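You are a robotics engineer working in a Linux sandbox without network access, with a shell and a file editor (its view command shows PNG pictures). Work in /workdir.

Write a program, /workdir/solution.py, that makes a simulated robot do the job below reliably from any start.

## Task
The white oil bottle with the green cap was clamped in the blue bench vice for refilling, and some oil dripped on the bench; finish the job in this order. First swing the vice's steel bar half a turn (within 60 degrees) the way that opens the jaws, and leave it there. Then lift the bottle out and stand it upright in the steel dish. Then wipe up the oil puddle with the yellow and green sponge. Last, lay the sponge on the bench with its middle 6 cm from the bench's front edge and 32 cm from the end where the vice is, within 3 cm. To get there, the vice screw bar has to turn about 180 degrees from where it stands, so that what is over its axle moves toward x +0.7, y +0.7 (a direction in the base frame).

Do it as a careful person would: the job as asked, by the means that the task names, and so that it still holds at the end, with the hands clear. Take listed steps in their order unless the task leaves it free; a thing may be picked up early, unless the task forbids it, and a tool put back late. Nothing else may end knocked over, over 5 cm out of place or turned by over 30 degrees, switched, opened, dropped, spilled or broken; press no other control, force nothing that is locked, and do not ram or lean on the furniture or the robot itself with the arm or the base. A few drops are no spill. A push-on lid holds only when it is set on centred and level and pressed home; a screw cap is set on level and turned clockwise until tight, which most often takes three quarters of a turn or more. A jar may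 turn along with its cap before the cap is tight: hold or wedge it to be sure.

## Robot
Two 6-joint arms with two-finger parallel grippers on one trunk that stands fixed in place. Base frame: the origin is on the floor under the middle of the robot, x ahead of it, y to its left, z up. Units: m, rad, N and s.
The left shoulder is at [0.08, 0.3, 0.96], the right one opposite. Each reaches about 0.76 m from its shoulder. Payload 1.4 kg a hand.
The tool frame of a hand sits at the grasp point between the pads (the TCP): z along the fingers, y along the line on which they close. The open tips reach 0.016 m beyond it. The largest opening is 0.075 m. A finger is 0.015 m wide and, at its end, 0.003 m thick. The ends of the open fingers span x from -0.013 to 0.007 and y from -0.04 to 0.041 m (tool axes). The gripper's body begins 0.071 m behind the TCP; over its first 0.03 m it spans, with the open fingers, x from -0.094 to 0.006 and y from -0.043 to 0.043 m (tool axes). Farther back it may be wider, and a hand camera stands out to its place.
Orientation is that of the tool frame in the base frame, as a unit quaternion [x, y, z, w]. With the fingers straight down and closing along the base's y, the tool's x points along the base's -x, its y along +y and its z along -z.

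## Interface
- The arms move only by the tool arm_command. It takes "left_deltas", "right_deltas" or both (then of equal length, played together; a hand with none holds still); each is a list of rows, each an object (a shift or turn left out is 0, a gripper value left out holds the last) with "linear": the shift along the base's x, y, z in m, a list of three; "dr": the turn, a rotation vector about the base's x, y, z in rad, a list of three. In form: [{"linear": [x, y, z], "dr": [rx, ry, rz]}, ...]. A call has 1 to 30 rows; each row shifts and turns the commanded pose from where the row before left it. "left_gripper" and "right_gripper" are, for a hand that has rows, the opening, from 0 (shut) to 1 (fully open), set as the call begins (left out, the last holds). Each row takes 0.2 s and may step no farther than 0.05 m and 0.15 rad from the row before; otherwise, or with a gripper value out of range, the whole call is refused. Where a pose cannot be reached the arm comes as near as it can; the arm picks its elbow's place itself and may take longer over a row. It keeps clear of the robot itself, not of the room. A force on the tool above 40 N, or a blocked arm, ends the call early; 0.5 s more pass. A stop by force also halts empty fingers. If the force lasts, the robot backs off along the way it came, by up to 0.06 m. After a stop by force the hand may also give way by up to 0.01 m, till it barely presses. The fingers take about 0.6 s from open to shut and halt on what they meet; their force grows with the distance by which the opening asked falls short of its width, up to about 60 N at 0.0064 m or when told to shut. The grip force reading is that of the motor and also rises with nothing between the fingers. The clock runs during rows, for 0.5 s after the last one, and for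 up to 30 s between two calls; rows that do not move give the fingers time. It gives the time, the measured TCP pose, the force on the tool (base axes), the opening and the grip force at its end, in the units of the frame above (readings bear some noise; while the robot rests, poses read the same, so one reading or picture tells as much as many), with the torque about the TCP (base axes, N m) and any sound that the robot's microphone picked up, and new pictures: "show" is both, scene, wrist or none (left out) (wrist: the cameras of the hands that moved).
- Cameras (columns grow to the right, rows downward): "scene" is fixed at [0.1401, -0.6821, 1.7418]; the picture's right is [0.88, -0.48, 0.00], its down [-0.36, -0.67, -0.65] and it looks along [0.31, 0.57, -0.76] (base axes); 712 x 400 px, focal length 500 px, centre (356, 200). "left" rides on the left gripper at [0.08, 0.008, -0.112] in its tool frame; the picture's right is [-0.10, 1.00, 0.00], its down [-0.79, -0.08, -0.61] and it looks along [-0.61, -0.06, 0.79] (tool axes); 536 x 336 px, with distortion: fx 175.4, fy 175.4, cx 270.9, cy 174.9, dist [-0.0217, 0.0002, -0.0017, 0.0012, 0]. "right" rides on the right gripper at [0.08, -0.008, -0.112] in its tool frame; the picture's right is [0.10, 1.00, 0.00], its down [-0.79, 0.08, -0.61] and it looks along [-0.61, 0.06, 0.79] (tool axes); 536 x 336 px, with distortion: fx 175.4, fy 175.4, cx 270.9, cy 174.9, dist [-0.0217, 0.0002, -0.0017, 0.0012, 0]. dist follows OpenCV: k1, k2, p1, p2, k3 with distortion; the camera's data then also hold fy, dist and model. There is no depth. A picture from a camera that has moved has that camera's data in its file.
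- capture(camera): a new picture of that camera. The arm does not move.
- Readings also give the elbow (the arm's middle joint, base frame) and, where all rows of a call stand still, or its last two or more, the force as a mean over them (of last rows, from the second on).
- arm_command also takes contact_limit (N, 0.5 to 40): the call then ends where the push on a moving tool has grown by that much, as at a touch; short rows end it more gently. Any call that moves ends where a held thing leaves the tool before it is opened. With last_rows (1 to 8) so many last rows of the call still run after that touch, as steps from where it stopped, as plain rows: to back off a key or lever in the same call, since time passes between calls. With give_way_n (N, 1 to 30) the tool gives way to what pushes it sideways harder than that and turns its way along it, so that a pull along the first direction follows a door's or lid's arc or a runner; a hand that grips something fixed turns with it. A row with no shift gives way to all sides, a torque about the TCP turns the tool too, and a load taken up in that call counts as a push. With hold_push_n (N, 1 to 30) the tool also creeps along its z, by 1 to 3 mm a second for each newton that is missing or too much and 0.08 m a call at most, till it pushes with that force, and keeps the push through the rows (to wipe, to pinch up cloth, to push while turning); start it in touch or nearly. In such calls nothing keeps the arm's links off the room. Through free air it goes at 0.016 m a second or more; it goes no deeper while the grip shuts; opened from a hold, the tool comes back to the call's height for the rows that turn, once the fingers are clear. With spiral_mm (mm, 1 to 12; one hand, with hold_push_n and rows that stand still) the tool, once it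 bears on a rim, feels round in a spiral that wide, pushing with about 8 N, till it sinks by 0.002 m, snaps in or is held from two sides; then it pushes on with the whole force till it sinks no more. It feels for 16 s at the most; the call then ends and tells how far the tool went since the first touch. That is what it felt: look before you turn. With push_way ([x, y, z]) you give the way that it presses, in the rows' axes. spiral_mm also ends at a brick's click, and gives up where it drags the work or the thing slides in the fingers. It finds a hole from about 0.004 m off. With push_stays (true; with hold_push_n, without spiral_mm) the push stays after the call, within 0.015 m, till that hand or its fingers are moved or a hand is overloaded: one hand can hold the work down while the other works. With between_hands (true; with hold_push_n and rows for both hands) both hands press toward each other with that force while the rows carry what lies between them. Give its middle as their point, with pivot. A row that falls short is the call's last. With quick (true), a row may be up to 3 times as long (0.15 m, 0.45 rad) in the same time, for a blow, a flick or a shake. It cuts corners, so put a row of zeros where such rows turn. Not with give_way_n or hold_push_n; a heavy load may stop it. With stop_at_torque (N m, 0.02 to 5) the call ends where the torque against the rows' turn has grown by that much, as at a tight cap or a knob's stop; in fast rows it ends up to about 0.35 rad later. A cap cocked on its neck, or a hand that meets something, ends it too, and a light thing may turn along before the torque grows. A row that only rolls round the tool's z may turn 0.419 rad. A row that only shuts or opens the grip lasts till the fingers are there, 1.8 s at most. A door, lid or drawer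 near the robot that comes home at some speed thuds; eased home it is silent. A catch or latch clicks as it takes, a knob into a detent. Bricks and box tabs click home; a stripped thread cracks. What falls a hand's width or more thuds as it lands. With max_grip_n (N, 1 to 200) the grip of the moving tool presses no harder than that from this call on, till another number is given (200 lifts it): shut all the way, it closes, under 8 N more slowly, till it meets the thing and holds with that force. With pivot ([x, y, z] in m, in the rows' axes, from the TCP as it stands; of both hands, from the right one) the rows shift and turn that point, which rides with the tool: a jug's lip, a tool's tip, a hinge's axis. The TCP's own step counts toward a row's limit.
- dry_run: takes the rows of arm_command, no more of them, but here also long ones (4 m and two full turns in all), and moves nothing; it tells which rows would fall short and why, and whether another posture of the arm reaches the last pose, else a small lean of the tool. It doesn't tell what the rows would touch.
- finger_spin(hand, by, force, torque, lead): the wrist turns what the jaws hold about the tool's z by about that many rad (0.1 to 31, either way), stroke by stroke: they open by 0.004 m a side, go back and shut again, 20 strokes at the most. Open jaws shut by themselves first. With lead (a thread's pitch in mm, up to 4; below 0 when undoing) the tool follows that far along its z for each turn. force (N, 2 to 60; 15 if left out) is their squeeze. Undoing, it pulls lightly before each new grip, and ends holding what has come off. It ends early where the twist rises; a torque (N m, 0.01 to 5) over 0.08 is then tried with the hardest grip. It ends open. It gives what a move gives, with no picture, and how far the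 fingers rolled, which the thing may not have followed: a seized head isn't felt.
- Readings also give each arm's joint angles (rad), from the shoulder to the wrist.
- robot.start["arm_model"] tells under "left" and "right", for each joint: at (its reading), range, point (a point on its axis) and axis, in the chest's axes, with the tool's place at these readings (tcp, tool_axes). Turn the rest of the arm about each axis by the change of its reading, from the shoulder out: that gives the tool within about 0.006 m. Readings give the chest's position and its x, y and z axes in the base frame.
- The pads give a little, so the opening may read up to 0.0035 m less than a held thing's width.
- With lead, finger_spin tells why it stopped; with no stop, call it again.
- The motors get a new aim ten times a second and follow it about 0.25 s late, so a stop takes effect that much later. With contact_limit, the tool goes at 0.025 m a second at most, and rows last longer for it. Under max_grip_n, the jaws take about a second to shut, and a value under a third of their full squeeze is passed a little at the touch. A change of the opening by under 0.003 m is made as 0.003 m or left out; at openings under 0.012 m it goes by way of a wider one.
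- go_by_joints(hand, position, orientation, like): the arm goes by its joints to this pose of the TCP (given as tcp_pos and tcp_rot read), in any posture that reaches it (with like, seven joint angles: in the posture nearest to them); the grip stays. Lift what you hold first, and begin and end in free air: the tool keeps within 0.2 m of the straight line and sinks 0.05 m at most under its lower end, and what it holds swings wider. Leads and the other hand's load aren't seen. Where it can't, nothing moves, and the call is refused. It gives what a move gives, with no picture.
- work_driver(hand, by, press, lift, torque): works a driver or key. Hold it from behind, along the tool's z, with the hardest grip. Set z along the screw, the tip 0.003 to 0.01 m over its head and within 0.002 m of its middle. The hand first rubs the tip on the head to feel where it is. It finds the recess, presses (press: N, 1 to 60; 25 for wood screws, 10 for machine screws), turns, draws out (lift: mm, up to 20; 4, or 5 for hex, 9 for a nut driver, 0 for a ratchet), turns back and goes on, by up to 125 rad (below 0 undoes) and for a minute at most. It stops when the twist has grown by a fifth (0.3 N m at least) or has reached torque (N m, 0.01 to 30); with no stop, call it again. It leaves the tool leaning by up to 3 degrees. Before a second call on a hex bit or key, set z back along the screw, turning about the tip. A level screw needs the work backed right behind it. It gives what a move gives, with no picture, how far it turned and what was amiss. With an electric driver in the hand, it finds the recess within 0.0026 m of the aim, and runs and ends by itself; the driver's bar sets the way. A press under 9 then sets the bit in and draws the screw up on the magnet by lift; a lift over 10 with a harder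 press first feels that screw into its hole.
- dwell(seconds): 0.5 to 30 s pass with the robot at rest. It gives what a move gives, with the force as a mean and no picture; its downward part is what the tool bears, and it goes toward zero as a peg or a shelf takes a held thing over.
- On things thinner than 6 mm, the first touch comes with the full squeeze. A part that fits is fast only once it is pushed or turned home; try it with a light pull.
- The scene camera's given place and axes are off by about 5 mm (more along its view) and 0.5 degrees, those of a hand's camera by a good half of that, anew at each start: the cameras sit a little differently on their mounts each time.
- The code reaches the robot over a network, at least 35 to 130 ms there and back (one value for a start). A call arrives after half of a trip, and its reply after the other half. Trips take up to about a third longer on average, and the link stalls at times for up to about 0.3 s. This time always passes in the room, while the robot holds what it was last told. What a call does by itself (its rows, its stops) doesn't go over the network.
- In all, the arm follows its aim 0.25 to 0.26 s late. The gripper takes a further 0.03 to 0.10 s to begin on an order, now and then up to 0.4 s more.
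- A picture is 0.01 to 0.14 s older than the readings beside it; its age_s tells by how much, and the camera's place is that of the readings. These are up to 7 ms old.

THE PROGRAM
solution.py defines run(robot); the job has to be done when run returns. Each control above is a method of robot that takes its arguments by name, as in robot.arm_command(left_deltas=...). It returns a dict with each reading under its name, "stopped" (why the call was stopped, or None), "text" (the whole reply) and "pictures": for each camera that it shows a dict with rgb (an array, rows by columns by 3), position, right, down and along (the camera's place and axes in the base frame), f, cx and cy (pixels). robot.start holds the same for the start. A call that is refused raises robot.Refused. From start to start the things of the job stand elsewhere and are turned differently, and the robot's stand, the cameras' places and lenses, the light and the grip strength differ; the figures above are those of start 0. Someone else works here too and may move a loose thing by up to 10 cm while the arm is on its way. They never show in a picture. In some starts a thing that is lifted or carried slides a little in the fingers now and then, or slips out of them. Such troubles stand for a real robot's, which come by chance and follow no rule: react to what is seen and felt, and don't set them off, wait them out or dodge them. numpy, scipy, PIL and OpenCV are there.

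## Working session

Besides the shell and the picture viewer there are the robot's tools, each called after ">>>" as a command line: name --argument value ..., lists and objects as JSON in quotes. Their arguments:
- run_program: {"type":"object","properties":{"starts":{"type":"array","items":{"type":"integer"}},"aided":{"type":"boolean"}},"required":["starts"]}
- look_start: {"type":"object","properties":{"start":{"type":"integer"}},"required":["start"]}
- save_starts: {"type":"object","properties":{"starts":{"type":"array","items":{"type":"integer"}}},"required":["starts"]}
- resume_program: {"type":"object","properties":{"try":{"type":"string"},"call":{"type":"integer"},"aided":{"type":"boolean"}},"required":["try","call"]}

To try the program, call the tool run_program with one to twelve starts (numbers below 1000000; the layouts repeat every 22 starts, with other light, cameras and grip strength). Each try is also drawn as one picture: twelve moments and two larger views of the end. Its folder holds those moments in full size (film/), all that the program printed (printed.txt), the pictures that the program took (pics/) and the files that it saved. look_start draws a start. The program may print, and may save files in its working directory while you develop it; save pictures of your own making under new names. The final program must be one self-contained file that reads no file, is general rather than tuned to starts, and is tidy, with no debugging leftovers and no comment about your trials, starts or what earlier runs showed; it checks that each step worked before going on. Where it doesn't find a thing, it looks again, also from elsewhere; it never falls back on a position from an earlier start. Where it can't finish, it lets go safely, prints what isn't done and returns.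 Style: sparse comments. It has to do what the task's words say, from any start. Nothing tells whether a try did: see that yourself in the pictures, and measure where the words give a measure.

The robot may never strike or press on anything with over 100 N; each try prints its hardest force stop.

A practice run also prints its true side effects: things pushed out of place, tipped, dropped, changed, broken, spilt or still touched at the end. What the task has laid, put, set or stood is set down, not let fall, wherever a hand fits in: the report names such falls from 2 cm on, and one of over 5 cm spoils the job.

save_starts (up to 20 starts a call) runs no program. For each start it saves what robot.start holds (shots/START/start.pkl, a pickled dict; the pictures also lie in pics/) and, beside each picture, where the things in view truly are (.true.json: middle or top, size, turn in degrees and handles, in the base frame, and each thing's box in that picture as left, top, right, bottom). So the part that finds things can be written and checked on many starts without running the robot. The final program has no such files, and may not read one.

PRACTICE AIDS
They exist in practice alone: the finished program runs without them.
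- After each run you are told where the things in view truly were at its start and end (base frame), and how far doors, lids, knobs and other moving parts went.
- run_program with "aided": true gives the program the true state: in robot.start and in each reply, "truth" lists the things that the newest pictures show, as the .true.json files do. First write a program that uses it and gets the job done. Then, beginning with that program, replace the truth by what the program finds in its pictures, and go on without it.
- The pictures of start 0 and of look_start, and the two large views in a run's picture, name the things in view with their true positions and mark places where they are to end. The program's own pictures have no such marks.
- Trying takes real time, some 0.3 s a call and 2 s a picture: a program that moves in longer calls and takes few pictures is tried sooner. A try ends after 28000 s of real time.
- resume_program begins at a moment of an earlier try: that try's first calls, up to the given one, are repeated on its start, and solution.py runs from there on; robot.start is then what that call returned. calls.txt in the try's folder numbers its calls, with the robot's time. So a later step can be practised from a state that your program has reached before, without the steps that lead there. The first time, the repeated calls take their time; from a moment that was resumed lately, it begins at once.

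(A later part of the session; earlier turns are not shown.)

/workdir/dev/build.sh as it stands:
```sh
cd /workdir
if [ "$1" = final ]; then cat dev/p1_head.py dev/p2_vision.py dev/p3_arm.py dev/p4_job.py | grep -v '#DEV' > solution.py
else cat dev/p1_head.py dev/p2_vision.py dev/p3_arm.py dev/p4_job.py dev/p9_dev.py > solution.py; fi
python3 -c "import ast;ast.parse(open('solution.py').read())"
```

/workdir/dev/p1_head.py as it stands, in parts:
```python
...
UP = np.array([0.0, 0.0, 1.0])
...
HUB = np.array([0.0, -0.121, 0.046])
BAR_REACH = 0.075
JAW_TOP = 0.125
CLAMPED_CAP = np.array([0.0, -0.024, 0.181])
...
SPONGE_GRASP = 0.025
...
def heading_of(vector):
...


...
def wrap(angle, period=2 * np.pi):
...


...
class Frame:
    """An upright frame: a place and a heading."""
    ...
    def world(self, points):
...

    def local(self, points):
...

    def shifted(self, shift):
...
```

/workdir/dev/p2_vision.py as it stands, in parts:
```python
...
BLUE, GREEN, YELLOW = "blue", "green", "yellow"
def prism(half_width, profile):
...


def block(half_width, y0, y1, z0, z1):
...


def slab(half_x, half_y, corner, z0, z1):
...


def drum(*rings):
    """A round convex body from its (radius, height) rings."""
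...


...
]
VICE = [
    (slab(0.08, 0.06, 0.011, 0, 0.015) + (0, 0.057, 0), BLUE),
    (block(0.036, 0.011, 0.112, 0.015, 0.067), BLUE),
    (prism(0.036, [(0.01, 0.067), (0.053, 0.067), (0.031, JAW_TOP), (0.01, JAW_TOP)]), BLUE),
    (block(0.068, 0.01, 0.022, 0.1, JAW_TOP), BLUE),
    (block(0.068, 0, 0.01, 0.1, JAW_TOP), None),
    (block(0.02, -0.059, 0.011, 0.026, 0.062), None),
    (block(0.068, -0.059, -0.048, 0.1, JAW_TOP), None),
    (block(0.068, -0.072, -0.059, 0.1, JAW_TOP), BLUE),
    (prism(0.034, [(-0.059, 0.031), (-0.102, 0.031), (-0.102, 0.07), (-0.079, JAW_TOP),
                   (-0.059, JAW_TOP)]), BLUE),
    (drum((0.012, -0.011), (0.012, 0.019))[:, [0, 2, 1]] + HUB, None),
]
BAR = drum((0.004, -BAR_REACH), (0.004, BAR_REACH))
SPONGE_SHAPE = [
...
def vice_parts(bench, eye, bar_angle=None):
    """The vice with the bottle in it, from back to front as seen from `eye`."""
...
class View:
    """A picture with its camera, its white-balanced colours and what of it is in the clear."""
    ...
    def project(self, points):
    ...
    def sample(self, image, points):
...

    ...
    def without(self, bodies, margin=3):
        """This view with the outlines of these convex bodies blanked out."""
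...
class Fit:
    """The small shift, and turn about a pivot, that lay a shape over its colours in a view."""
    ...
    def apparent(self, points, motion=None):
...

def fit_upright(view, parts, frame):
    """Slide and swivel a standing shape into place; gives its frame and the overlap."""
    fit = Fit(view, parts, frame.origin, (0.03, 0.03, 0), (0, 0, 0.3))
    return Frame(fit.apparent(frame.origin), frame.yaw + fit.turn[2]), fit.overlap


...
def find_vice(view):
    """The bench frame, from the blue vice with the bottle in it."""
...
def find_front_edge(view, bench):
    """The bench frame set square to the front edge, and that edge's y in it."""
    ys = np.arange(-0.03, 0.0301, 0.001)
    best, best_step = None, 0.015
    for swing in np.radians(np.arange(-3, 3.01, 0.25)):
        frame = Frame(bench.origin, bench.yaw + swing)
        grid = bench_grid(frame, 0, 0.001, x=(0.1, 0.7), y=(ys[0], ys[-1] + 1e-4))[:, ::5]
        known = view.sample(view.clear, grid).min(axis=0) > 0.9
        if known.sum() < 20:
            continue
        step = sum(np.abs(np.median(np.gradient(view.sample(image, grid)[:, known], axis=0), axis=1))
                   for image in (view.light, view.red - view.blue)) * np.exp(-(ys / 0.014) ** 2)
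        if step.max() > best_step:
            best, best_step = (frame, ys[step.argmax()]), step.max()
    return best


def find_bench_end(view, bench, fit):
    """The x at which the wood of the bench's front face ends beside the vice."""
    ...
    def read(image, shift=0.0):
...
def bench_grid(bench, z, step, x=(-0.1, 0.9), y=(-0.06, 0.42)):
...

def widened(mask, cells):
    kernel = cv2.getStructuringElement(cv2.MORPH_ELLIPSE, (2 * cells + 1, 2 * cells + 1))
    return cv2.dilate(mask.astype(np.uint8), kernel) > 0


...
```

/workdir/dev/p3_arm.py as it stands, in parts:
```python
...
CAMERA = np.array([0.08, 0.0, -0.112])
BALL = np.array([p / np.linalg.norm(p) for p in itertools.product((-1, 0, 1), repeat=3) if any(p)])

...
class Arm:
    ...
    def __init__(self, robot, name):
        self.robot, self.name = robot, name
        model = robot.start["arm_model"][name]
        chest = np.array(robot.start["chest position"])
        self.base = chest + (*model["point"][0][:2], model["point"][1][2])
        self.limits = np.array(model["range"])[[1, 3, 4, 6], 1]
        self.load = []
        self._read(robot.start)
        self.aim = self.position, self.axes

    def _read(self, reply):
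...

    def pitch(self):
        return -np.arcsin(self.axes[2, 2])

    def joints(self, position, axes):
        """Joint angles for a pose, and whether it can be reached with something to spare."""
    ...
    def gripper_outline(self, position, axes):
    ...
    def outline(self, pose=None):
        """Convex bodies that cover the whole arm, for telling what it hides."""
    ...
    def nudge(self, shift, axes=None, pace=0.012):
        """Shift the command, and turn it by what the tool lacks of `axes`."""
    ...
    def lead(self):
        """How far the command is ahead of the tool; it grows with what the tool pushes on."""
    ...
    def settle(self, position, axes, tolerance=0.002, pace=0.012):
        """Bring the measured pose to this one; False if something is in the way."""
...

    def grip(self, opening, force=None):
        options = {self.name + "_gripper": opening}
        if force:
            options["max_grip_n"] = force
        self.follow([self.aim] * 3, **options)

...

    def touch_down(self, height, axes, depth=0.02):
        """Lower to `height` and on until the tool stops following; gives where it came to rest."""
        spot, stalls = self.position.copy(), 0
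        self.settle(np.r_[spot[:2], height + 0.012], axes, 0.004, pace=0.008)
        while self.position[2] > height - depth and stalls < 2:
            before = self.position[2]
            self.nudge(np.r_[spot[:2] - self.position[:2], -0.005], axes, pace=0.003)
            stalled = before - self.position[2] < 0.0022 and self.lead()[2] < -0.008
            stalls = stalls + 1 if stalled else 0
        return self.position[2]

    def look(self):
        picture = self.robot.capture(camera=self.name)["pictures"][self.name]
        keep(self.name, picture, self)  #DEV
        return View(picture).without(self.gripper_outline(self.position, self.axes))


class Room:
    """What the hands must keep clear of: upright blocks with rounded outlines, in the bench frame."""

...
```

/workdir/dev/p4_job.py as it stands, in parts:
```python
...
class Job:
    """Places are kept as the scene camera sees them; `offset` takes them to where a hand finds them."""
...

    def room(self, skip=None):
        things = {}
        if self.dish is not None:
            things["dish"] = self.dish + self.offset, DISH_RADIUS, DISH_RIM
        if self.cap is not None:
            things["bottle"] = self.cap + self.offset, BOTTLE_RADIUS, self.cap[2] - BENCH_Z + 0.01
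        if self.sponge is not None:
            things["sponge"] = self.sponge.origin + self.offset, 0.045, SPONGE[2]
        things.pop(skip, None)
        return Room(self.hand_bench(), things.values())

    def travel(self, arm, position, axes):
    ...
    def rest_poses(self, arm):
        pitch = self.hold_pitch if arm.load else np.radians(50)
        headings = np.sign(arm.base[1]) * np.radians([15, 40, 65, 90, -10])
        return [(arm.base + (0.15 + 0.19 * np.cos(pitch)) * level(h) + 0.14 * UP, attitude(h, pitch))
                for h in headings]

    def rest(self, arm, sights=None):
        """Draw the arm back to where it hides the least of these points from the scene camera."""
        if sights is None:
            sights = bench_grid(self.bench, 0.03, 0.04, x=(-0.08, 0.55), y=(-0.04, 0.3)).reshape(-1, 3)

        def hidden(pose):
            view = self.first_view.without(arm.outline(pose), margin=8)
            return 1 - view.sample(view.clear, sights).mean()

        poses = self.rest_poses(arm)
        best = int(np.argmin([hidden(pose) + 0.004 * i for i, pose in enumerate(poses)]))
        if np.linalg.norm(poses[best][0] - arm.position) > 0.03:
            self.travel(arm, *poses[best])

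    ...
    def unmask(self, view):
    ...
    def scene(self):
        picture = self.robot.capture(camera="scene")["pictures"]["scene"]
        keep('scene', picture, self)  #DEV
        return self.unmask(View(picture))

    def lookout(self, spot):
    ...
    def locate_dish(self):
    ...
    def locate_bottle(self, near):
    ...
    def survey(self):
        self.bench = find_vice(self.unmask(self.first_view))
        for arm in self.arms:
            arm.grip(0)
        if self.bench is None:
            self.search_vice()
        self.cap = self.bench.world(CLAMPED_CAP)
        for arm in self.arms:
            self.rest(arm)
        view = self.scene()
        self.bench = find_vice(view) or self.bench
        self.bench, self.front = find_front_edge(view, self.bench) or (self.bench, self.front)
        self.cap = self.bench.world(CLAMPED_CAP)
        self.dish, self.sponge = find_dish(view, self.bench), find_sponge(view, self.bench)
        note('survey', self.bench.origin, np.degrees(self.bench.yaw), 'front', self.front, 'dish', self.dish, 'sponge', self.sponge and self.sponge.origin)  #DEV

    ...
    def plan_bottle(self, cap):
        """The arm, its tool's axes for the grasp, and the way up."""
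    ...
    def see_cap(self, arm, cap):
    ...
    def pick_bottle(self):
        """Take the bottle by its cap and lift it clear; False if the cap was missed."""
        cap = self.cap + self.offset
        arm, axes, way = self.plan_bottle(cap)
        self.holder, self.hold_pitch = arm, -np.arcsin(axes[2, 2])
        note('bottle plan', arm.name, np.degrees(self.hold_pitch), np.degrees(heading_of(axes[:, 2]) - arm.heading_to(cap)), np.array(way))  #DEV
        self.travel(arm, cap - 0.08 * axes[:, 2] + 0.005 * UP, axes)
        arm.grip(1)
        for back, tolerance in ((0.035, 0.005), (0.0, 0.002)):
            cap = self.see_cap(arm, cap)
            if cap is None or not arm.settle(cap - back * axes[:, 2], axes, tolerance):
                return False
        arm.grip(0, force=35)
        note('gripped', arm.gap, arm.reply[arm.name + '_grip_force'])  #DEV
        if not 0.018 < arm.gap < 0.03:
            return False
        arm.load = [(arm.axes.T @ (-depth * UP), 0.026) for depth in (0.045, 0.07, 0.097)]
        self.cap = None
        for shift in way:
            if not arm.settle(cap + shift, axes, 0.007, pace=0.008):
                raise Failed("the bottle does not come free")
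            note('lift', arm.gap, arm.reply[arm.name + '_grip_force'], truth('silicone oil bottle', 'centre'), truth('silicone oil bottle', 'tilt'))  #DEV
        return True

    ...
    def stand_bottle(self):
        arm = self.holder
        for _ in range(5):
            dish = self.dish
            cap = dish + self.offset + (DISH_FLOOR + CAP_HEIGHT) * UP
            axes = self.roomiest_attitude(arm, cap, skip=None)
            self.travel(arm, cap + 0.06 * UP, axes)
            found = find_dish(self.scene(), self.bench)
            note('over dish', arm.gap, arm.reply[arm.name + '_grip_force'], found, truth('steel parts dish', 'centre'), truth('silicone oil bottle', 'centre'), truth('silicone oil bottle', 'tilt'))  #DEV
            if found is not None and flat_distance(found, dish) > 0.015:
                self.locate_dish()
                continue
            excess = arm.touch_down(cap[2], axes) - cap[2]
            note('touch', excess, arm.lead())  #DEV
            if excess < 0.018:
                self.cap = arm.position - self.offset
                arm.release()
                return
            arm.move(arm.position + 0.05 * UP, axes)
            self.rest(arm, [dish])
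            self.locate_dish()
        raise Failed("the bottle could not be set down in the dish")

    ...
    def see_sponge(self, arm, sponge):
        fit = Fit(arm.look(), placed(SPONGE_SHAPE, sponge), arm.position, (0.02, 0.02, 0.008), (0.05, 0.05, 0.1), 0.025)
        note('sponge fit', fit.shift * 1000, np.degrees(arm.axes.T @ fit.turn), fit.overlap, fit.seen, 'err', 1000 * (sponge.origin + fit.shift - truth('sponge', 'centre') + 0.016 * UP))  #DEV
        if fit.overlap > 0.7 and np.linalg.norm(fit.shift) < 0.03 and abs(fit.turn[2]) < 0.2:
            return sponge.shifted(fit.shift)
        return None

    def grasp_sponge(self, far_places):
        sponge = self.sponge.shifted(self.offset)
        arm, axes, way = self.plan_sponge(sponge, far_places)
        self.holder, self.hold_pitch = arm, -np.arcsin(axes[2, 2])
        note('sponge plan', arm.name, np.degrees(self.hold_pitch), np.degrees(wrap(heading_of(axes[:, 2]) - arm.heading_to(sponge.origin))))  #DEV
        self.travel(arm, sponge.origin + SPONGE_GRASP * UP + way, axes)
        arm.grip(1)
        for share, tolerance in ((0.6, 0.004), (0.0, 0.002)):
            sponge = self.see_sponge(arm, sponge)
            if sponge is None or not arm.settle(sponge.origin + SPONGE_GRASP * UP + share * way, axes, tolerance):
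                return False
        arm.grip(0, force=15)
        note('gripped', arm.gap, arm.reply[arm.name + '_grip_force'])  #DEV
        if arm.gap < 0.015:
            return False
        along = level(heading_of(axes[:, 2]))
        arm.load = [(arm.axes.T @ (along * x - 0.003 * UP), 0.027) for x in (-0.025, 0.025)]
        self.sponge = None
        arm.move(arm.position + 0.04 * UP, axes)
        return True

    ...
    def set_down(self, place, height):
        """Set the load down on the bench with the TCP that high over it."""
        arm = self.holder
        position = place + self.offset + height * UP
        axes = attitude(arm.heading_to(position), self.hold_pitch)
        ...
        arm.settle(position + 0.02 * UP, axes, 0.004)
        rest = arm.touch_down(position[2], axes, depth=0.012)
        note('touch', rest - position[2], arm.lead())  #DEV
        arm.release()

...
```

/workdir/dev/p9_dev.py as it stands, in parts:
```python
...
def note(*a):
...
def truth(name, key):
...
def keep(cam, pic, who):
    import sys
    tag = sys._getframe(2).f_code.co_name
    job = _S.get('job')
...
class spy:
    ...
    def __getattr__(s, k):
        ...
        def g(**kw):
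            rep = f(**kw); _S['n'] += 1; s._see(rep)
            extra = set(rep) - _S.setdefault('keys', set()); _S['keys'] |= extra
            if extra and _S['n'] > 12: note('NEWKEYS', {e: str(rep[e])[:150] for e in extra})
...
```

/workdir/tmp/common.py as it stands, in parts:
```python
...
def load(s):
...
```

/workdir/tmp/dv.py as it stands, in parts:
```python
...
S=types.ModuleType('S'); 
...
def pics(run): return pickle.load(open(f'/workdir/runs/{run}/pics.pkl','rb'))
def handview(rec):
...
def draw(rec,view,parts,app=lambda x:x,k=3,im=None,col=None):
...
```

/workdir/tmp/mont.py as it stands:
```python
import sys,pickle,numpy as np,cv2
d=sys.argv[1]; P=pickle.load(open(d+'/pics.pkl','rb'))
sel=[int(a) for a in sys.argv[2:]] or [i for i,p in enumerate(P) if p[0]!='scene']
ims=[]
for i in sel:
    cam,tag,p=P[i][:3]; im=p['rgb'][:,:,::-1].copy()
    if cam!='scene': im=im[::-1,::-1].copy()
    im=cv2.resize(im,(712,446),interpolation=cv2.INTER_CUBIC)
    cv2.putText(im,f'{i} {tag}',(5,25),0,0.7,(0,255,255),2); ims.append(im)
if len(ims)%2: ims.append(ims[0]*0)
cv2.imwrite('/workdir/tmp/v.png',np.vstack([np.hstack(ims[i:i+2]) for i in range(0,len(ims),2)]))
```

```bash
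cd /workdir/tmp && python3 mont.py ../runs/008_start19 5 6 13 14 >/dev/null; python3 - <<'E'
import pickle
for r in ('008_start19','008_start11'):
    P=pickle.load(open(f'/workdir/runs/{r}/pics.pkl','rb')); print([(i,p[0][0],p[1]) for i,p in enumerate(P)][:20])
E
```

```text
[(0, 's', 'survey 5'), (1, 'l', 'see_bar 7'), (2, 'l', 'see_bar 21'), (3, 'l', 'see_bar 39'), (4, 's', 'views 41'), (5, 'l', 'see_cap 44'), (6, 'l', 'see_cap 47'), (7, 's', 'stand_bottle 57'), (8, 's', 'views 69'), (9, 's', 'views 70'), (10, 's', 'views 71'), (11, 'l', 'views 73'), (12, 's', 'views 75'), (13, 'l', 'see_sponge 79'), (14, 'l', 'see_sponge 82'), (15, 's', 'views 103'), (16, 's', 'views 116'), (17, 's', 'views 118'), (18, 'l', 'views 120'), (19, 'l', 'views 123')]
[(0, 's', 'survey 5'), (1, 'l', 'see_bar 7'), (2, 'l', 'see_bar 22'), (3, 'l', 'see_bar 42'), (4, 's', 'views 44'), (5, 'r', 'see_cap 47'), (6, 's', 'views 52'), (7, 's', 'views 53'), (8, 'r', 'see_cap 56'), (9, 's', 'views 61'), (10, 's', 'views 62'), (11, 'r', 'see_cap 65'), (12, 's', 'views 70'), (13, 's', 'views 71'), (14, 'r', 'see_cap 74'), (15, 's', 'views 79'), (16, 's', 'views 80'), (17, 'r', 'see_cap 83'), (18, 's', 'views 88'), (19, 's', 'views 89')]
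```

```bash
cd /workdir/tmp && cat > t9.py <<'E'
from dv import *
import sys
ims=[]
for r,i in (('008_start0',1),('008_start2',1)):
    rec=pics(r)[i]; view,pos,axes=handview(rec); st=rec[3]['job']
    bench=S.Frame(st['bench'][0]+st['offset'],st['bench'][1])
    fit=S.Fit(view,S.vice_parts(bench,view.position,np.pi),pos,[0.02]*3,[0.05]*3,capture=0.035)
    im=draw(rec,view,S.vice_parts(bench,view.position,np.pi)[:4],fit.apparent,k=4)
    for x in (-0.13,):
        for seg in ([(x,0,-0.04),(x,0,0)],[(x,0,0),(x,0.3,0)],[(x,0,0),(0.3,0,0)]):
            px=(view.project(fit.apparent(bench.world(np.linspace(*seg,20))))+0.5)*4-0.5
            for p in px: cv2.circle(im,tuple(np.round(p).astype(int)),2,(255,0,255),-1)
    c=((view.project(fit.apparent(bench.world((0,0,0.03))))+0.5)*4).astype(int)
    ims.append(im[max(c[1]-260,0):,max(c[0]-520,0):][:520,:1040][::-1,::-1])
    print(S.find_bench_end(view,bench,fit),bench.local(view.position))
cv2.imwrite('v.png',np.vstack(ims))
E
python3 t9.py
```

```text
-0.123 [-0.008 -0.338  0.13 ]
-0.123 [-0.008 -0.334  0.132]
```

View /workdir/tmp/v.png

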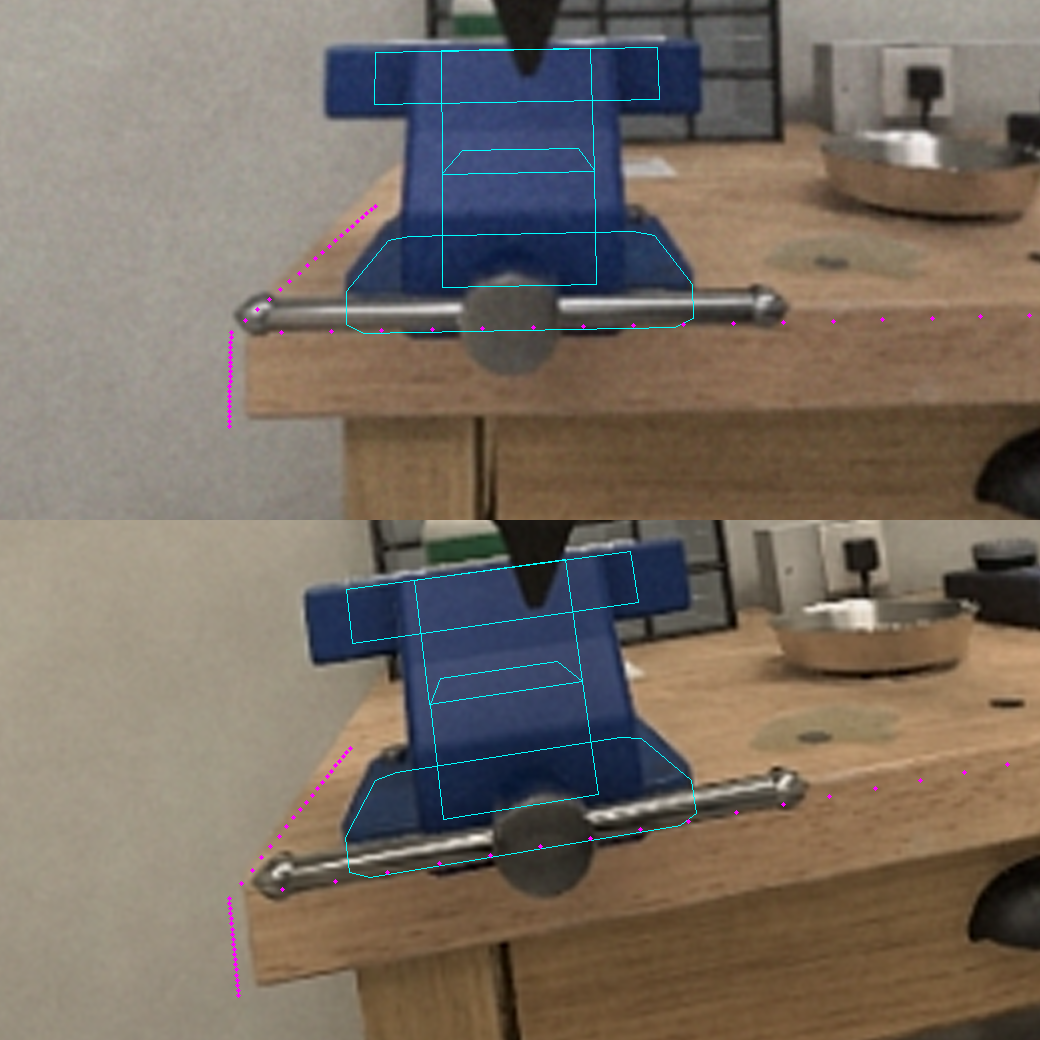

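```bash
cd /workdir/tmp && python3 - <<'E'
from common import *
d,T=load(2)
for k,v in T.items(): print(k,{a:b for a,b in v.items() if a not in('name','box')})
o,B=bench(T); print(o,B)
E
```

```text
vice screw bar {'centre': [0.36, 0.17, 0.926], 'handles': [[0.358, 0.17, 0.926]], 'moves': 'turns', 'axis': [-1.0, 0.0, 0.0], 'pivot': [0.376, 0.17, 0.926], 'now': 2880.0, 'shut_open': [0.0, 200.0]}
silicone oil bottle {'centre': [0.455, 0.175, 1.004], 'size': [0.046, 0.046, 0.123], 'yaw': -90.0, 'tilt': 0, 'foot_top_z': [0.942, 1.065]}
steel parts dish {'centre': [0.67, -0.122, 0.901], 'size': [0.15, 0.146, 0.042], 'yaw': -177.0, 'tilt': 0, 'foot_top_z': [0.88, 0.922]}
sponge {'centre': [0.546, -0.263, 0.896], 'corners': [[0.583, -0.224, 0.883], [0.524, -0.214, 0.897], [0.509, -0.302, 0.909], [0.568, -0.312, 0.883]], 'top_z': 0.912}
vice jaw {'centre': [0.435, 0.17, 0.95], 'moves': 'slides', 'axis': [-1.0, 0.0, 0.0], 'now': 0.048, 'shut_open': [0.0, 0.08]}
lid {'centre': [0.455, 0.175, 1.061], 'size': [0.024, 0.024, 0.016], 'yaw': -90.0, 'tilt': 0, 'foot_top_z': [1.053, 1.069]}
ink pad {'centre': [0.575, -0.5, 0.888], 'size': [0.11, 0.144, 0.016], 'yaw': -90.0, 'tilt': 0, 'foot_top_z': [0.88, 0.896]}
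battery charger {'centre': [0.74, -0.32, 0.904], 'size': [0.08, 0.125, 0.048], 'yaw': -90.0, 'tilt': 0, 'foot_top_z': [0.88, 0.928]}
spare battery pack {'centre': [0.76, -0.32, 0.927], 'size': [0.05, 0.045, 0.054], 'yaw': -90.0, 'tilt': 0, 'foot_top_z': [0.9, 0.953]}
rubber stamp {'centre': [0.56, -0.64, 0.919], 'size': [0.062, 0.032, 0.078], 'yaw': -90.0, 'tilt': 0, 'foot_top_z': [0.88, 0.958], 'handles': [[0.56, -0.64, 0.941]]}
left side bench drawer {'centre': [0.708, -0.127, 0.741], 'handles': [[0.51, -0.127, 0.764]], 'moves': 'slides', 'axis': [-1.0, 0.0, 0.0], 'now': 0.0, 'shut_open': [0.0, 0.385]}
parts scale tare button {'centre': [0.714, -0.605, 0.899], 'handles': [[0.714, -0.605, 0.901]], 'moves': 'slides', 'axis': [0.0, 0.0, -1.0], 'now': -0.0, 'shut_open': [0.0, 0.002]}
route card {'centre': [0.8, 0.1, 0.881], 'size': [0.127, 0.076, 0.002], 'yaw': -90.0, 'tilt': 0, 'foot_top_z': [0.88, 0.882]}
[0.48 0.3  0.88] [[ 0.  1.  0.]
 [-1. -0.  0.]
 [ 0. -0.  1.]]
```

```bash
cd /workdir/tmp && cat > vcal.py <<'E'
from dv import *
from common import load,bench as tb
import time,multiprocessing as mp
cv2.setNumThreads(1)
def model(p):
    B=S.BLUE; J=p['J']
    return [
    (S.slab(p['bx'], p['by'], p['bc'], 0, p['bz']) + (0, p['b0'], 0), B),
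    (S.block(p['w1'], 0.011, p['y1'], 0.015, p['z1']), B),
    (S.prism(p['w1'], [(0.01, 0.067), (0.053, 0.067), (0.031, J), (0.01, J)]), B),
    (S.block(p['jw'], 0.01, 0.022, p['jz'], J), B),
    (S.block(p['jw'], 0, 0.01, p['jz'], J), None),
    (S.block(0.02, -0.059, 0.011, 0.026, 0.062), None),
    (S.block(p['jw'], -0.059, -0.048, p['jz'], J), None),
    (S.block(p['jw'], p['jy'], -0.059, p['jz'], J), B),
    (S.prism(p['w2'], [(-0.059, p['z2']), (p['y2'], p['z2']), (p['y2'], 0.07), (-0.079, J), (-0.059, J)]), B),
    (S.drum((0.012, -0.011), (0.012, 0.019))[:, [0, 2, 1]] + S.HUB, None)]
P0=dict(J=0.125,bx=0.08,by=0.06,bc=0.011,bz=0.015,b0=0.057,w1=0.036,y1=0.112,z1=0.067,jw=0.068,jz=0.1,jy=-0.072,w2=0.034,z2=0.031,y2=-0.102)
H=[]
for r,idx in (('008_start0',(1,2)),('008_start2',(1,2)),('008_start11',(1,2)),('008_start19',(2,)),):
    P=pics(r)
    for i in idx:
        rec=P[i]; view,pos,axes=handview(rec); st=rec[3]['job']
        o,Bm=tb(json0:=load(int(r.split('start')[1]))[1]); 
        bench=S.Frame(o+0.13*Bm[:,0],S.heading_of(Bm[:,0]))
        ang=np.radians(rec[4]['vice screw bar']['now']-2880)
        H.append((view,pos,bench,ang))
SC=[]
for s in (0,2,5,8,12,19):
    d,T=load(s); o,Bm=tb(T); SC.append((S.View(d['pictures']['scene']),S.Frame(o+0.13*Bm[:,0],S.heading_of(Bm[:,0]))))
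def ev(p,verbose=False):
    S.VICE[:]=model(p); ov=[];en=[];sh=[]
    for view,pos,bench,ang in H:
        fit=S.Fit(view,S.vice_parts(bench,view.position,ang),pos,[0.02]*3,[0.05]*3,capture=0.02)
        ov.append(fit.overlap); e=S.find_bench_end(view,bench,fit); en.append(np.nan if e is None else e); sh.append(bench.axes.T@fit.shift)
    so=[];se=[]
    for v,b in SC:
        f,o=S.fit_upright(v,S.vice_parts(b,v.position),b); so.append(o); se.append(np.r_[1000*b.local(f.origin)[:2],np.degrees(f.yaw-b.yaw)])
    if verbose: print(np.array(ov),np.array(en),1000*np.array(sh),np.array(so),np.array(se),sep='\n')
    return -np.mean(ov)-0.7*np.mean(so)+3*abs(np.nanmean(en)+0.13)
if __name__=='__main__':
    t=time.time(); p=dict(P0); best=ev(p,True); print(best,time.time()-t,flush=True)
    with mp.Pool(2) as pool:
        for step in (0.003,0.002,0.002,0.001):
            for k in p:
                c=[dict(p,**{k:round(p[k]+d,4)}) for d in (-step,step)]
                r=pool.map(ev,c); i=int(np.argmin(r))
                if r[i]<best-2e-4: best,p=r[i],c[i]
            print(step,best,p,flush=True)
    ev(p,True)
E
timeout 570 python3 vcal.py
```

```text
[0.89  0.877 0.887 0.887 0.901 0.875 0.883]
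[-0.123 -0.125 -0.123 -0.125 -0.123 -0.125 -0.125]
[[-4.177 -5.246  4.79 ]
 [-3.256 -3.221  1.564]
 [-0.145 -6.66   7.999]
 [ 0.845 -5.302  5.324]
 [-5.563 -0.922 -3.818]
 [-5.616  0.099 -6.381]
 [-4.434 -6.693  5.399]]
[0.909 0.914 0.914 0.909 0.902 0.331]
[[  1.953   2.718  -0.349]
 [ -0.165   1.776   0.321]
 [  6.891  13.605   0.38 ]
 [-11.221  -3.373   0.373]
 [ -2.004   3.393  -0.868]
 [  1.398   4.107  -2.064]]
-1.4374323098318917 1.2340552806854248
0.003 -1.4761112365722657 {'J': 0.125, 'bx': 0.08, 'by': 0.063, 'bc': 0.014, 'bz': 0.012, 'b0': 0.057, 'w1': 0.039, 'y1': 0.112, 'z1': 0.067, 'jw': 0.071, 'jz': 0.097, 'jy': -0.069, 'w2': 0.037, 'z2': 0.031, 'y2': -0.102}
0.002 -1.4770410690307618 {'J': 0.123, 'bx': 0.08, 'by': 0.063, 'bc': 0.014, 'bz': 0.012, 'b0': 0.057, 'w1': 0.039, 'y1': 0.112, 'z1': 0.067, 'jw': 0.071, 'jz': 0.097, 'jy': -0.071, 'w2': 0.037, 'z2': 0.031, 'y2': -0.102}
0.002 -1.4815370823996408 {'J': 0.123, 'bx': 0.08, 'by': 0.063, 'bc': 0.016, 'bz': 0.012, 'b0': 0.057, 'w1': 0.039, 'y1': 0.112, 'z1': 0.067, 'jw': 0.069, 'jz': 0.097, 'jy': -0.073, 'w2': 0.037, 'z2': 0.033, 'y2': -0.102}
0.001 -1.4891468354633877 {'J': 0.123, 'bx': 0.081, 'by': 0.063, 'bc': 0.016, 'bz': 0.011, 'b0': 0.057, 'w1': 0.039, 'y1': 0.112, 'z1': 0.067, 'jw': 0.069, 'jz': 0.097, 'jy': -0.073, 'w2': 0.036, 'z2': 0.032, 'y2': -0.102}
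[0.927 0.924 0.935 0.926 0.934 0.901 0.927]
[-0.125 -0.127 -0.127 -0.127 -0.127 -0.125 -0.127]
[[-4.319 -5.216  1.834]
 [-3.696 -4.707  0.079]
 [ 0.266 -5.996  4.133]
 [ 0.705 -6.133  2.894]
 [-7.    -0.946 -7.533]
 [-5.806 -1.136 -6.94 ]
 [-4.34  -7.386  2.923]]
[0.931 0.924 0.926 0.918 0.907 0.322]
[[  1.724   2.23   -0.272]
 [ -0.935   1.406   0.221]
 [  7.591  14.07    0.517]
 [-10.066  -4.163   0.428]
 [ -0.579   4.462  -0.728]
 [  1.52    5.533  -2.514]]
```

```bash
cd /workdir/tmp && python3 - <<'E'
from dv import *
ims=[]
for r,i in (('008_start19',0),('008_start19',10),('008_start2',0),('008_start11',0)):
    ims.append(pics(r)[i][2]['rgb'][:,:,::-1])
cv2.imwrite('v.png',np.vstack([np.hstack(ims[:2]),np.hstack(ims[2:])]))
E
```

```text
(no output)
```

View /workdir/tmp/v.png

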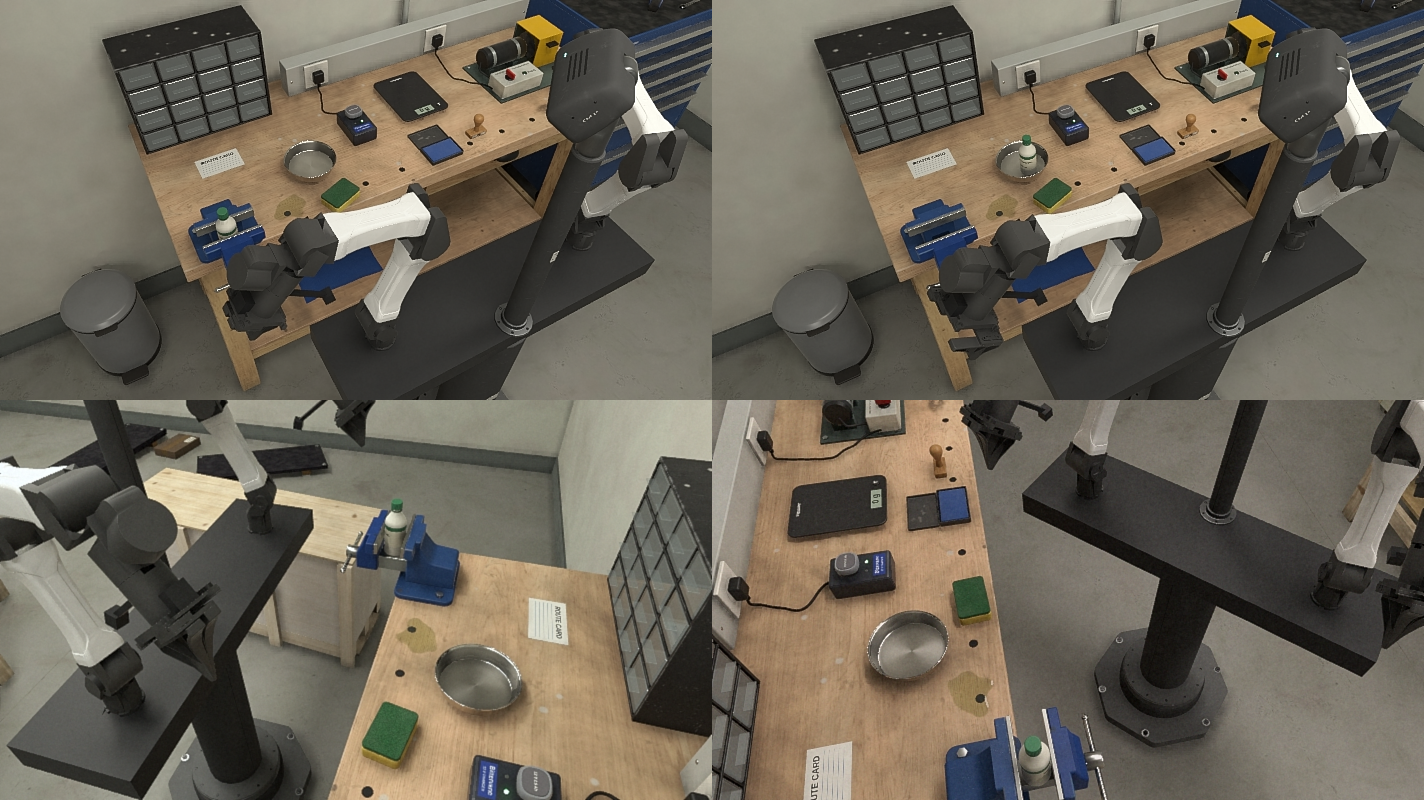

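```bash
cd /workdir && python3 - <<'E'
import re
def sub(f,a,b,n=1):
    s=open(f).read(); assert s.count(a)>=1,(f,a); assert n!=1 or s.count(a)==1,(f,a,s.count(a)); open(f,'w').write(s.replace(a,b))
V='dev/p2_vision.py'; A='dev/p3_arm.py'; J='dev/p4_job.py'
s=open(V).read()
i=s.index('VICE = ['); j=s.index('BAR = drum')
s=s[:i]+'''VICE = [
    (slab(0.081, 0.063, 0.016, 0, 0.011) + (0, 0.057, 0), BLUE),
    (block(0.039, 0.011, 0.112, 0.015, 0.067), BLUE),
    (prism(0.039, [(0.01, 0.067), (0.053, 0.067), (0.031, JAW_TOP), (0.01, JAW_TOP)]), BLUE),
    (block(0.069, 0.01, 0.022, 0.097, JAW_TOP), BLUE),
    (block(0.069, 0, 0.01, 0.097, JAW_TOP), None),
    (block(0.02, -0.059, 0.011, 0.026, 0.062), None),
    (block(0.069, -0.059, -0.048, 0.097, JAW_TOP), None),
    (block(0.069, -0.073, -0.059, 0.097, JAW_TOP), BLUE),
    (prism(0.036, [(-0.059, 0.032), (-0.102, 0.032), (-0.102, 0.07), (-0.079, JAW_TOP),
                   (-0.059, JAW_TOP)]), BLUE),
    (drum((0.012, -0.011), (0.012, 0.019))[:, [0, 2, 1]] + HUB, None),
]
'''+s[j:]
open(V,'w').write(s)
sub('dev/p1_head.py','JAW_TOP = 0.125','JAW_TOP = 0.124')
sub(V,'''def fit_upright(view, parts, frame):
    """Slide and swivel a standing shape into place; gives its frame and the overlap."""
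    fit = Fit(view, parts, frame.origin, (0.03, 0.03, 0), (0, 0, 0.3))
''','''def fit_upright(view, parts, frame, swivel=0.3):
    """Slide and swivel a standing shape into place; gives its frame and the overlap."""
    fit = Fit(view, parts, frame.origin, (0.03, 0.03, 0), (0, 0, swivel))
''')
sub(V,"np.radians(np.arange(-3, 3.01, 0.25))","np.radians(np.arange(-7, 7.01, 0.25))")
sub(V,"x=(0.1, 0.7), y=(ys[0], ys[-1] + 1e-4))[:, ::5]","x=(0.1, 0.9), y=(ys[0], ys[-1] + 1e-4))[:, ::6]")
sub(V,'''def widened(mask, cells):''','''def finger_symmetry(view, position, axes, shifts):
    """How well the open fingers mirror each other about each of these shifts along the tool's y."""
    ys, zs = np.meshgrid(np.arange(0.032, 0.058, 0.0005), np.arange(-0.03, 0.0121, 0.001))

    def slope(across):
        points = position + np.dstack([0 * zs, across, zs]) @ axes.T
        return np.tanh(np.gradient(view.sample(view.light, points), axis=1) / 0.05)

    return np.array([(slope(shift + ys) * slope(shift - ys)).mean() for shift in shifts])


def widened(mask, cells):''')

sub(A,'''BALL = np''','''MOUNT_SHIFTS = np.arange(-0.008, 0.0081, 0.0005)
BALL = np''')
sub(A,'''        self.load = []
        self._read(robot.start)''','''        self.load = []
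        self.mount_scores = -0.02 * (MOUNT_SHIFTS / 0.005) ** 2
        self._read(robot.start)''')
sub(A,'''    def pitch(self):
        return -np.arcsin(self.axes[2, 2])

''','')
sub(A,'''    def grip(self, opening''','''    def glide(self, position, axes, stride=0.008):
        """Go straight there in short steps, each of which makes up for the last one's error."""
        count = int(np.linalg.norm(position - self.position) / stride) + 1
        points = np.linspace(self.position, position, count + 1)[1:-1]
        return (all(self.nudge(point - self.position, axes) for point in points)
                and self.settle(position, axes, 0.003))

    def grip(self, opening''')
sub(A,'''    def touch_down(self, height, axes, depth=0.02):
        """Lower to `height` and on until the tool stops following; gives where it came to rest."""
        spot, stalls = self.position.copy(), 0
        self.settle(np.r_[spot[:2], height + 0.012], axes, 0.004, pace=0.008)
        while self.position[2] > height - depth and stalls < 2:
''','''    def touch_down(self, spot, axes, depth=0.02):
        """Lower to the spot and on until the tool stops following; gives how far above it that was."""
        self.settle(spot + 0.012 * UP, axes, 0.004, pace=0.008)
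        stalls = 0
        while self.position[2] > spot[2] - depth and stalls < 2:
''')
sub(A,'''            stalls = stalls + 1 if stalled else 0
        return self.position[2]
''','''            stalls = stalls + 1 if stalled else 0
        return self.position[2] - spot[2]
''')
sub(A,'''    def look(self):
        picture = self.robot.capture(camera=self.name)["pictures"][self.name]
        keep(self.name, picture, self)  #DEV
        return View(picture).without(self.gripper_outline(self.position, self.axes))
''','''    def look(self):
        """The hand's view, with the camera set sideways to where the open fingers show it to sit."""
        view = View(self.robot.capture(camera=self.name)["pictures"][self.name])
        if self.gap > 0.07:
            self.mount_scores += finger_symmetry(view, self.position, self.axes, MOUNT_SHIFTS)
        view = view.shifted(-MOUNT_SHIFTS[self.mount_scores.argmax()] * self.axes[:, 1])
        return view.without(self.gripper_outline(self.position, self.axes))
''')
sub(J,'''        picture = self.robot.capture(camera="scene")["pictures"]["scene"]
        keep('scene', picture, self)  #DEV
        return self.unmask(View(picture))
''','''        return self.unmask(View(self.robot.capture(camera="scene")["pictures"]["scene"]))
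''')
sub(J,"np.radians([15, 40, 65, 90, -10])","np.radians([15, 40, -10, 65, 90, -35, 115])")
sub(J,"x=(-0.08, 0.55), y=(-0.04, 0.3))","x=(-0.08, 0.5), y=(-0.06, 0.27))")
sub(J,'''        self.bench, self.front = find_front_edge(view, self.bench) or (self.bench, self.front)
        self.cap''','''        edge = find_front_edge(view, self.bench)
        if edge is not None:
            square, front = edge
            self.bench, _ = fit_upright(view, vice_parts(square, view.position), square, swivel=0)
            self.front = front - square.local(self.bench.origin)[1]
        self.cap''')
sub(J,'''        cap = self.cap + self.offset
        arm, axes, way = self.plan_bottle(cap)''','''        cap = self.cap + self.offset
        arm, axes, way = self.plan_bottle(cap)''')
sub(J,'''        self.travel(arm, cap - 0.08 * axes[:, 2] + 0.005 * UP, axes)
        arm.grip(1)
        for back, tolerance in ((0.035, 0.005), (0.0, 0.002)):
            cap = self.see_cap(arm, cap)
            if cap is None or not arm.settle(cap - back * axes[:, 2], axes, tolerance):
                return False
        arm.grip(0, force=35)
''','''        above = max(np.radians(20) - self.hold_pitch, 0) * 0.1 * UP + 0.005 * UP
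        self.travel(arm, cap - 0.08 * axes[:, 2] + above, axes)
        arm.grip(1)
        for back in (0.04, 0.025):
            cap = self.see_cap(arm, cap)
            if cap is None or not arm.settle(cap - back * axes[:, 2] + above * (back > 0.03), axes, 0.005):
                return False
        if not arm.settle(cap, axes):
            return False
        self.trim_offset(cap - self.cap)
        arm.grip(0, force=35)
''')
sub(J,'''    def room(self, skip=None):''','''    def trim_offset(self, offset):
        if np.linalg.norm(offset - self.offset) < 0.025:
            self.offset = offset

    def room(self, skip=None):''')
sub(J,"excess = arm.touch_down(cap[2], axes) - cap[2]","excess = arm.touch_down(cap, axes)")
sub(J,'''        self.locate_dish()
        for _ in range(6):
            try:
                if self.pick_bottle():''','''        self.locate_dish()
        self.locate_bottle(self.cap)
        for _ in range(6):
            try:
                if self.pick_bottle():''')
sub(J,'''        for share, tolerance in ((0.6, 0.004), (0.0, 0.002)):
            sponge = self.see_sponge(arm, sponge)
            if sponge is None or not arm.settle(sponge.origin + SPONGE_GRASP * UP + share * way, axes, tolerance):
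                return False
        arm.grip(0, force=15)
''','''        for share, tolerance in ((0.7, 0.004), (0.55, 0.0015)):
            sponge = self.see_sponge(arm, sponge)
            if sponge is None or not arm.settle(sponge.origin + SPONGE_GRASP * UP + share * way, axes, tolerance):
                return False
        if not arm.glide(sponge.origin + SPONGE_GRASP * UP, axes):
            return False
        note('at sponge', 1000 * axes.T @ (arm.position - sponge.origin - SPONGE_GRASP * UP), truth('sponge', 'centre'))  #DEV
        self.trim_offset(sponge.origin - self.sponge.origin)
        arm.grip(0, force=15)
''')
sub(J,'''        rest = arm.touch_down(position[2], axes, depth=0.012)
        note('touch', rest - position[2], arm.lead())  #DEV
''','''        arm.touch_down(position, axes, depth=0.012)
        note('touch', 1000 * (arm.position - position), arm.lead())  #DEV
''')
D='dev/p9_dev.py'
sub(D,"tag = sys._getframe(2).f_code.co_name","tag = sys._getframe(3).f_code.co_name")
sub(D,"            extra = set(rep)","            if k == 'capture': keep(kw['camera'], rep['pictures'][kw['camera']], None)\n            extra = set(rep)")
sub(J,"fit.overlap, fit.seen, 'err', 1000 * (sponge.origin","fit.overlap, fit.seen, 'mount', 1000 * MOUNT_SHIFTS[arm.mount_scores.argmax()], 'err', 1000 * (sponge.origin")
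E
sh dev/build.sh; cd tmp; cat > t10.py <<'E'
from dv import *
from common import load,bench as tb
import time
class R: pass
for s in range(40):
    d,T=load(s); o,B=tb(T); true=S.Frame(o+0.13*B[:,0],S.heading_of(B[:,0]))
    r=R(); r.start=d; job=S.Job(r)
    v=job.unmask(job.first_view); f=S.find_vice(v)
    job.bench=f or true
    sights=S.bench_grid(job.bench,0.03,0.04,x=(-0.08,0.5),y=(-0.06,0.27)).reshape(-1,3)
    out=[]
    for arm in job.arms:
        h=[1-(lambda w:w.sample(w.clear,sights).mean())(job.first_view.without(arm.outline(p),margin=8)) for p in job.rest_poses(arm)]
        i=int(np.argmin(np.array(h)+0.004*np.arange(len(h)))); out.append((i,round(float(h[i]),2)))
    e=None
    if f:
        e=S.find_front_edge(v,f)
    print(s,np.round(d['pictures']['scene']['position'],2),out,f and (np.round(1000*(f.origin-true.origin)[:2]),round(np.degrees(S.wrap(f.yaw-true.yaw)),1)),e and (round(np.degrees(S.wrap(e[0].yaw-true.yaw)),1),round(1000*e[1])))
E
python3 t10.py | sed 's/np.float64//g; s/array//g'
```

```text
0 [ 0.14 -0.68  1.74] [(0, 0.0), (3, 0.0)] (([ 0., -3.]), (-0.3)) ((-0.3), -2)
1 [1.   0.69 1.88] [(0, 0.0), (0, 0.0)] (([-3., -8.]), (-0.6)) ((-0.9), -2)
2 [ 0.62 -0.71  1.58] [(0, 0.0), (0, 0.0)] (([1., 1.]), (0.5)) ((-0.0), -2)
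3 [1.04 0.06 1.72] [(0, 0.16), (0, 0.16)] (([-1., -7.]), (0.2)) ((0.2), -1)
4 [ 1.01 -0.    1.81] [(0, 0.16), (0, 0.16)] (([ -2., -14.]), (-0.0)) ((0.2), -3)
5 [0.82 0.33 1.75] [(0, 0.07), (0, 0.07)] (([  5., -15.]), (0.6)) ((-1.4), 2)
6 [0.58 0.41 1.81] [(0, 0.0), (0, 0.0)] (([-1., -7.]), (0.5)) ((-0.3), -3)
7 [0.16 0.45 1.71] [(0, 0.0), (0, 0.0)] (([ 7., -0.]), (-0.4)) ((-1.1), -4)
8 [1.27 0.24 1.94] [(0, 0.01), (0, 0.01)] (([ 4., 10.]), (0.2)) ((-0.0), -1)
9 [1.07 0.36 1.52] [(0, 0.1), (0, 0.1)] (([-3.,  4.]), (0.3)) ((-1.0), 5)
10 [1.02 0.35 1.6 ] [(0, 0.1), (0, 0.1)] (([-1., -4.]), (-0.9)) ((-0.4), -3)
11 [0.93 0.2  1.8 ] [(0, 0.14), (0, 0.14)] (([ 1., -5.]), (-0.1)) ((-0.1), -2)
12 [0.79 0.6  1.52] [(0, 0.0), (0, 0.0)] (([ 4., -3.]), (-0.8)) ((-1.0), 4)
13 [0.13 0.46 1.69] [(0, 0.0), (0, 0.0)] (([-7.,  9.]), (0.6)) ((-0.9), -2)
14 [0.35 0.41 1.8 ] [(0, 0.0), (0, 0.0)] (([-1., -5.]), (0.5)) ((-0.5), -2)
15 [0.54 0.44 1.77] [(0, 0.0), (0, 0.0)] (([-3., -3.]), (0.3)) ((-0.7), -2)
16 [-0.07 -0.58  1.78] [(0, 0.0), (4, 0.0)] (([-4., -6.]), (0.2)) ((0.7), -5)
17 [ 1.02 -0.03  1.77] [(0, 0.21), (0, 0.21)] (([ 0., -0.]), (-0.4)) ((-0.1), -2)
18 [ 0.13 -0.65  1.82] [(0, 0.0), (2, 0.0)] (([4., 4.]), (-0.4)) ((-0.7), -1)
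19 [-0.44  0.63  2.02] [(6, 0.08), (0, 0.0)] (([ 5., -2.]), (-1.4)) ((-0.9), -4)
20 [-0.14 -0.58  1.68] [(0, 0.0), (5, 0.0)] (([ 10., -13.]), (0.2)) ((2.2), 0)
21 [ 0.12 -0.99  1.87] [(0, 0.0), (2, 0.0)] (([ 7., 28.]), (-0.0)) ((0.5), 0)
22 [ 0.21 -0.85  1.59] [(0, 0.01), (2, 0.01)] (([ -4., -14.]), (-0.3)) ((3.2), -8)
23 [ 0.08 -0.57  1.81] [(0, 0.0), (3, 0.0)] (([13., -1.]), (0.2)) ((-0.3), -5)
24 [ 0.69 -0.68  1.58] [(0, 0.0), (0, 0.0)] (([ 9., -2.]), (0.4)) ((-0.4), 0)
25 [ 0.1  -1.09  1.77] [(0, 0.0), (2, 0.0)] (([15., 12.]), (-0.5)) ((-0.2), 0)
26 [-0.07 -0.52  1.76] [(0, 0.0), (4, 0.0)] (([-4., -0.]), (-0.2)) ((2.6), 0)
27 [0.84 0.55 1.53] [(0, 0.01), (0, 0.01)] (([ 3., -3.]), (-0.0)) ((-0.0), 0)
28 [0.15 0.51 1.63] [(0, 0.0), (0, 0.0)] (([3., 2.]), (0.8)) ((0.3), -5)
29 [0.57 0.41 1.79] [(0, 0.0), (0, 0.0)] (([-4.,  1.]), (0.5)) ((-0.2), 2)
30 [0.15 0.39 1.75] [(0, 0.0), (0, 0.0)] (([5., 0.]), (-0.1)) ((-0.6), -3)
31 [1.03 0.27 1.63] [(0, 0.14), (0, 0.14)] (([-1., -4.]), (0.1)) ((-0.4), 1)
32 [0.7  0.38 1.79] [(0, 0.0), (0, 0.0)] (([-1.,  7.]), (0.4)) ((-0.6), -2)
33 [0.51 0.43 1.8 ] [(0, 0.0), (0, 0.0)] (([ 5., -1.]), (0.6)) ((-0.6), -2)
34 [1.09 0.04 1.72] [(0, 0.19), (0, 0.19)] (([15., -8.]), (0.5)) ((0.8), -2)
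35 [1.22 0.67 1.66] [(0, 0.0), (0, 0.0)] (([-11.,  -9.]), (-0.3)) ((-1.8), 2)
36 [0.31 0.51 1.71] [(0, 0.0), (0, 0.0)] (([2., 7.]), (-0.1)) ((-2.8), 2)
37 [0.91 0.17 1.79] [(0, 0.19), (0, 0.19)] (([11.,  3.]), (-0.0)) ((0.2), -4)
38 [ 0.03 -0.66  1.79] [(0, 0.0), (4, 0.0)] (([-1.,  7.]), (-0.7)) ((-0.4), 1)
39 [1.09 0.21 1.63] [(0, 0.13), (0, 0.13)] (([-7., -3.]), (-0.4)) ((-0.7), 4)
```

```bash
cd /workdir && python3 - <<'E'
f='dev/p2_vision.py'; s=open(f).read()
a='''                   for image in (view.light, view.red - view.blue)) * np.exp(-(ys / 0.014) ** 2)
'''
b='''                   for image in (view.light, view.red - view.blue))
        step *= np.exp(-(ys / 0.014) ** 2 - (swing / 0.14) ** 2)
'''
assert a in s; open(f,'w').write(s.replace(a,b))
E
sh dev/build.sh
```

```text
(no output)
```

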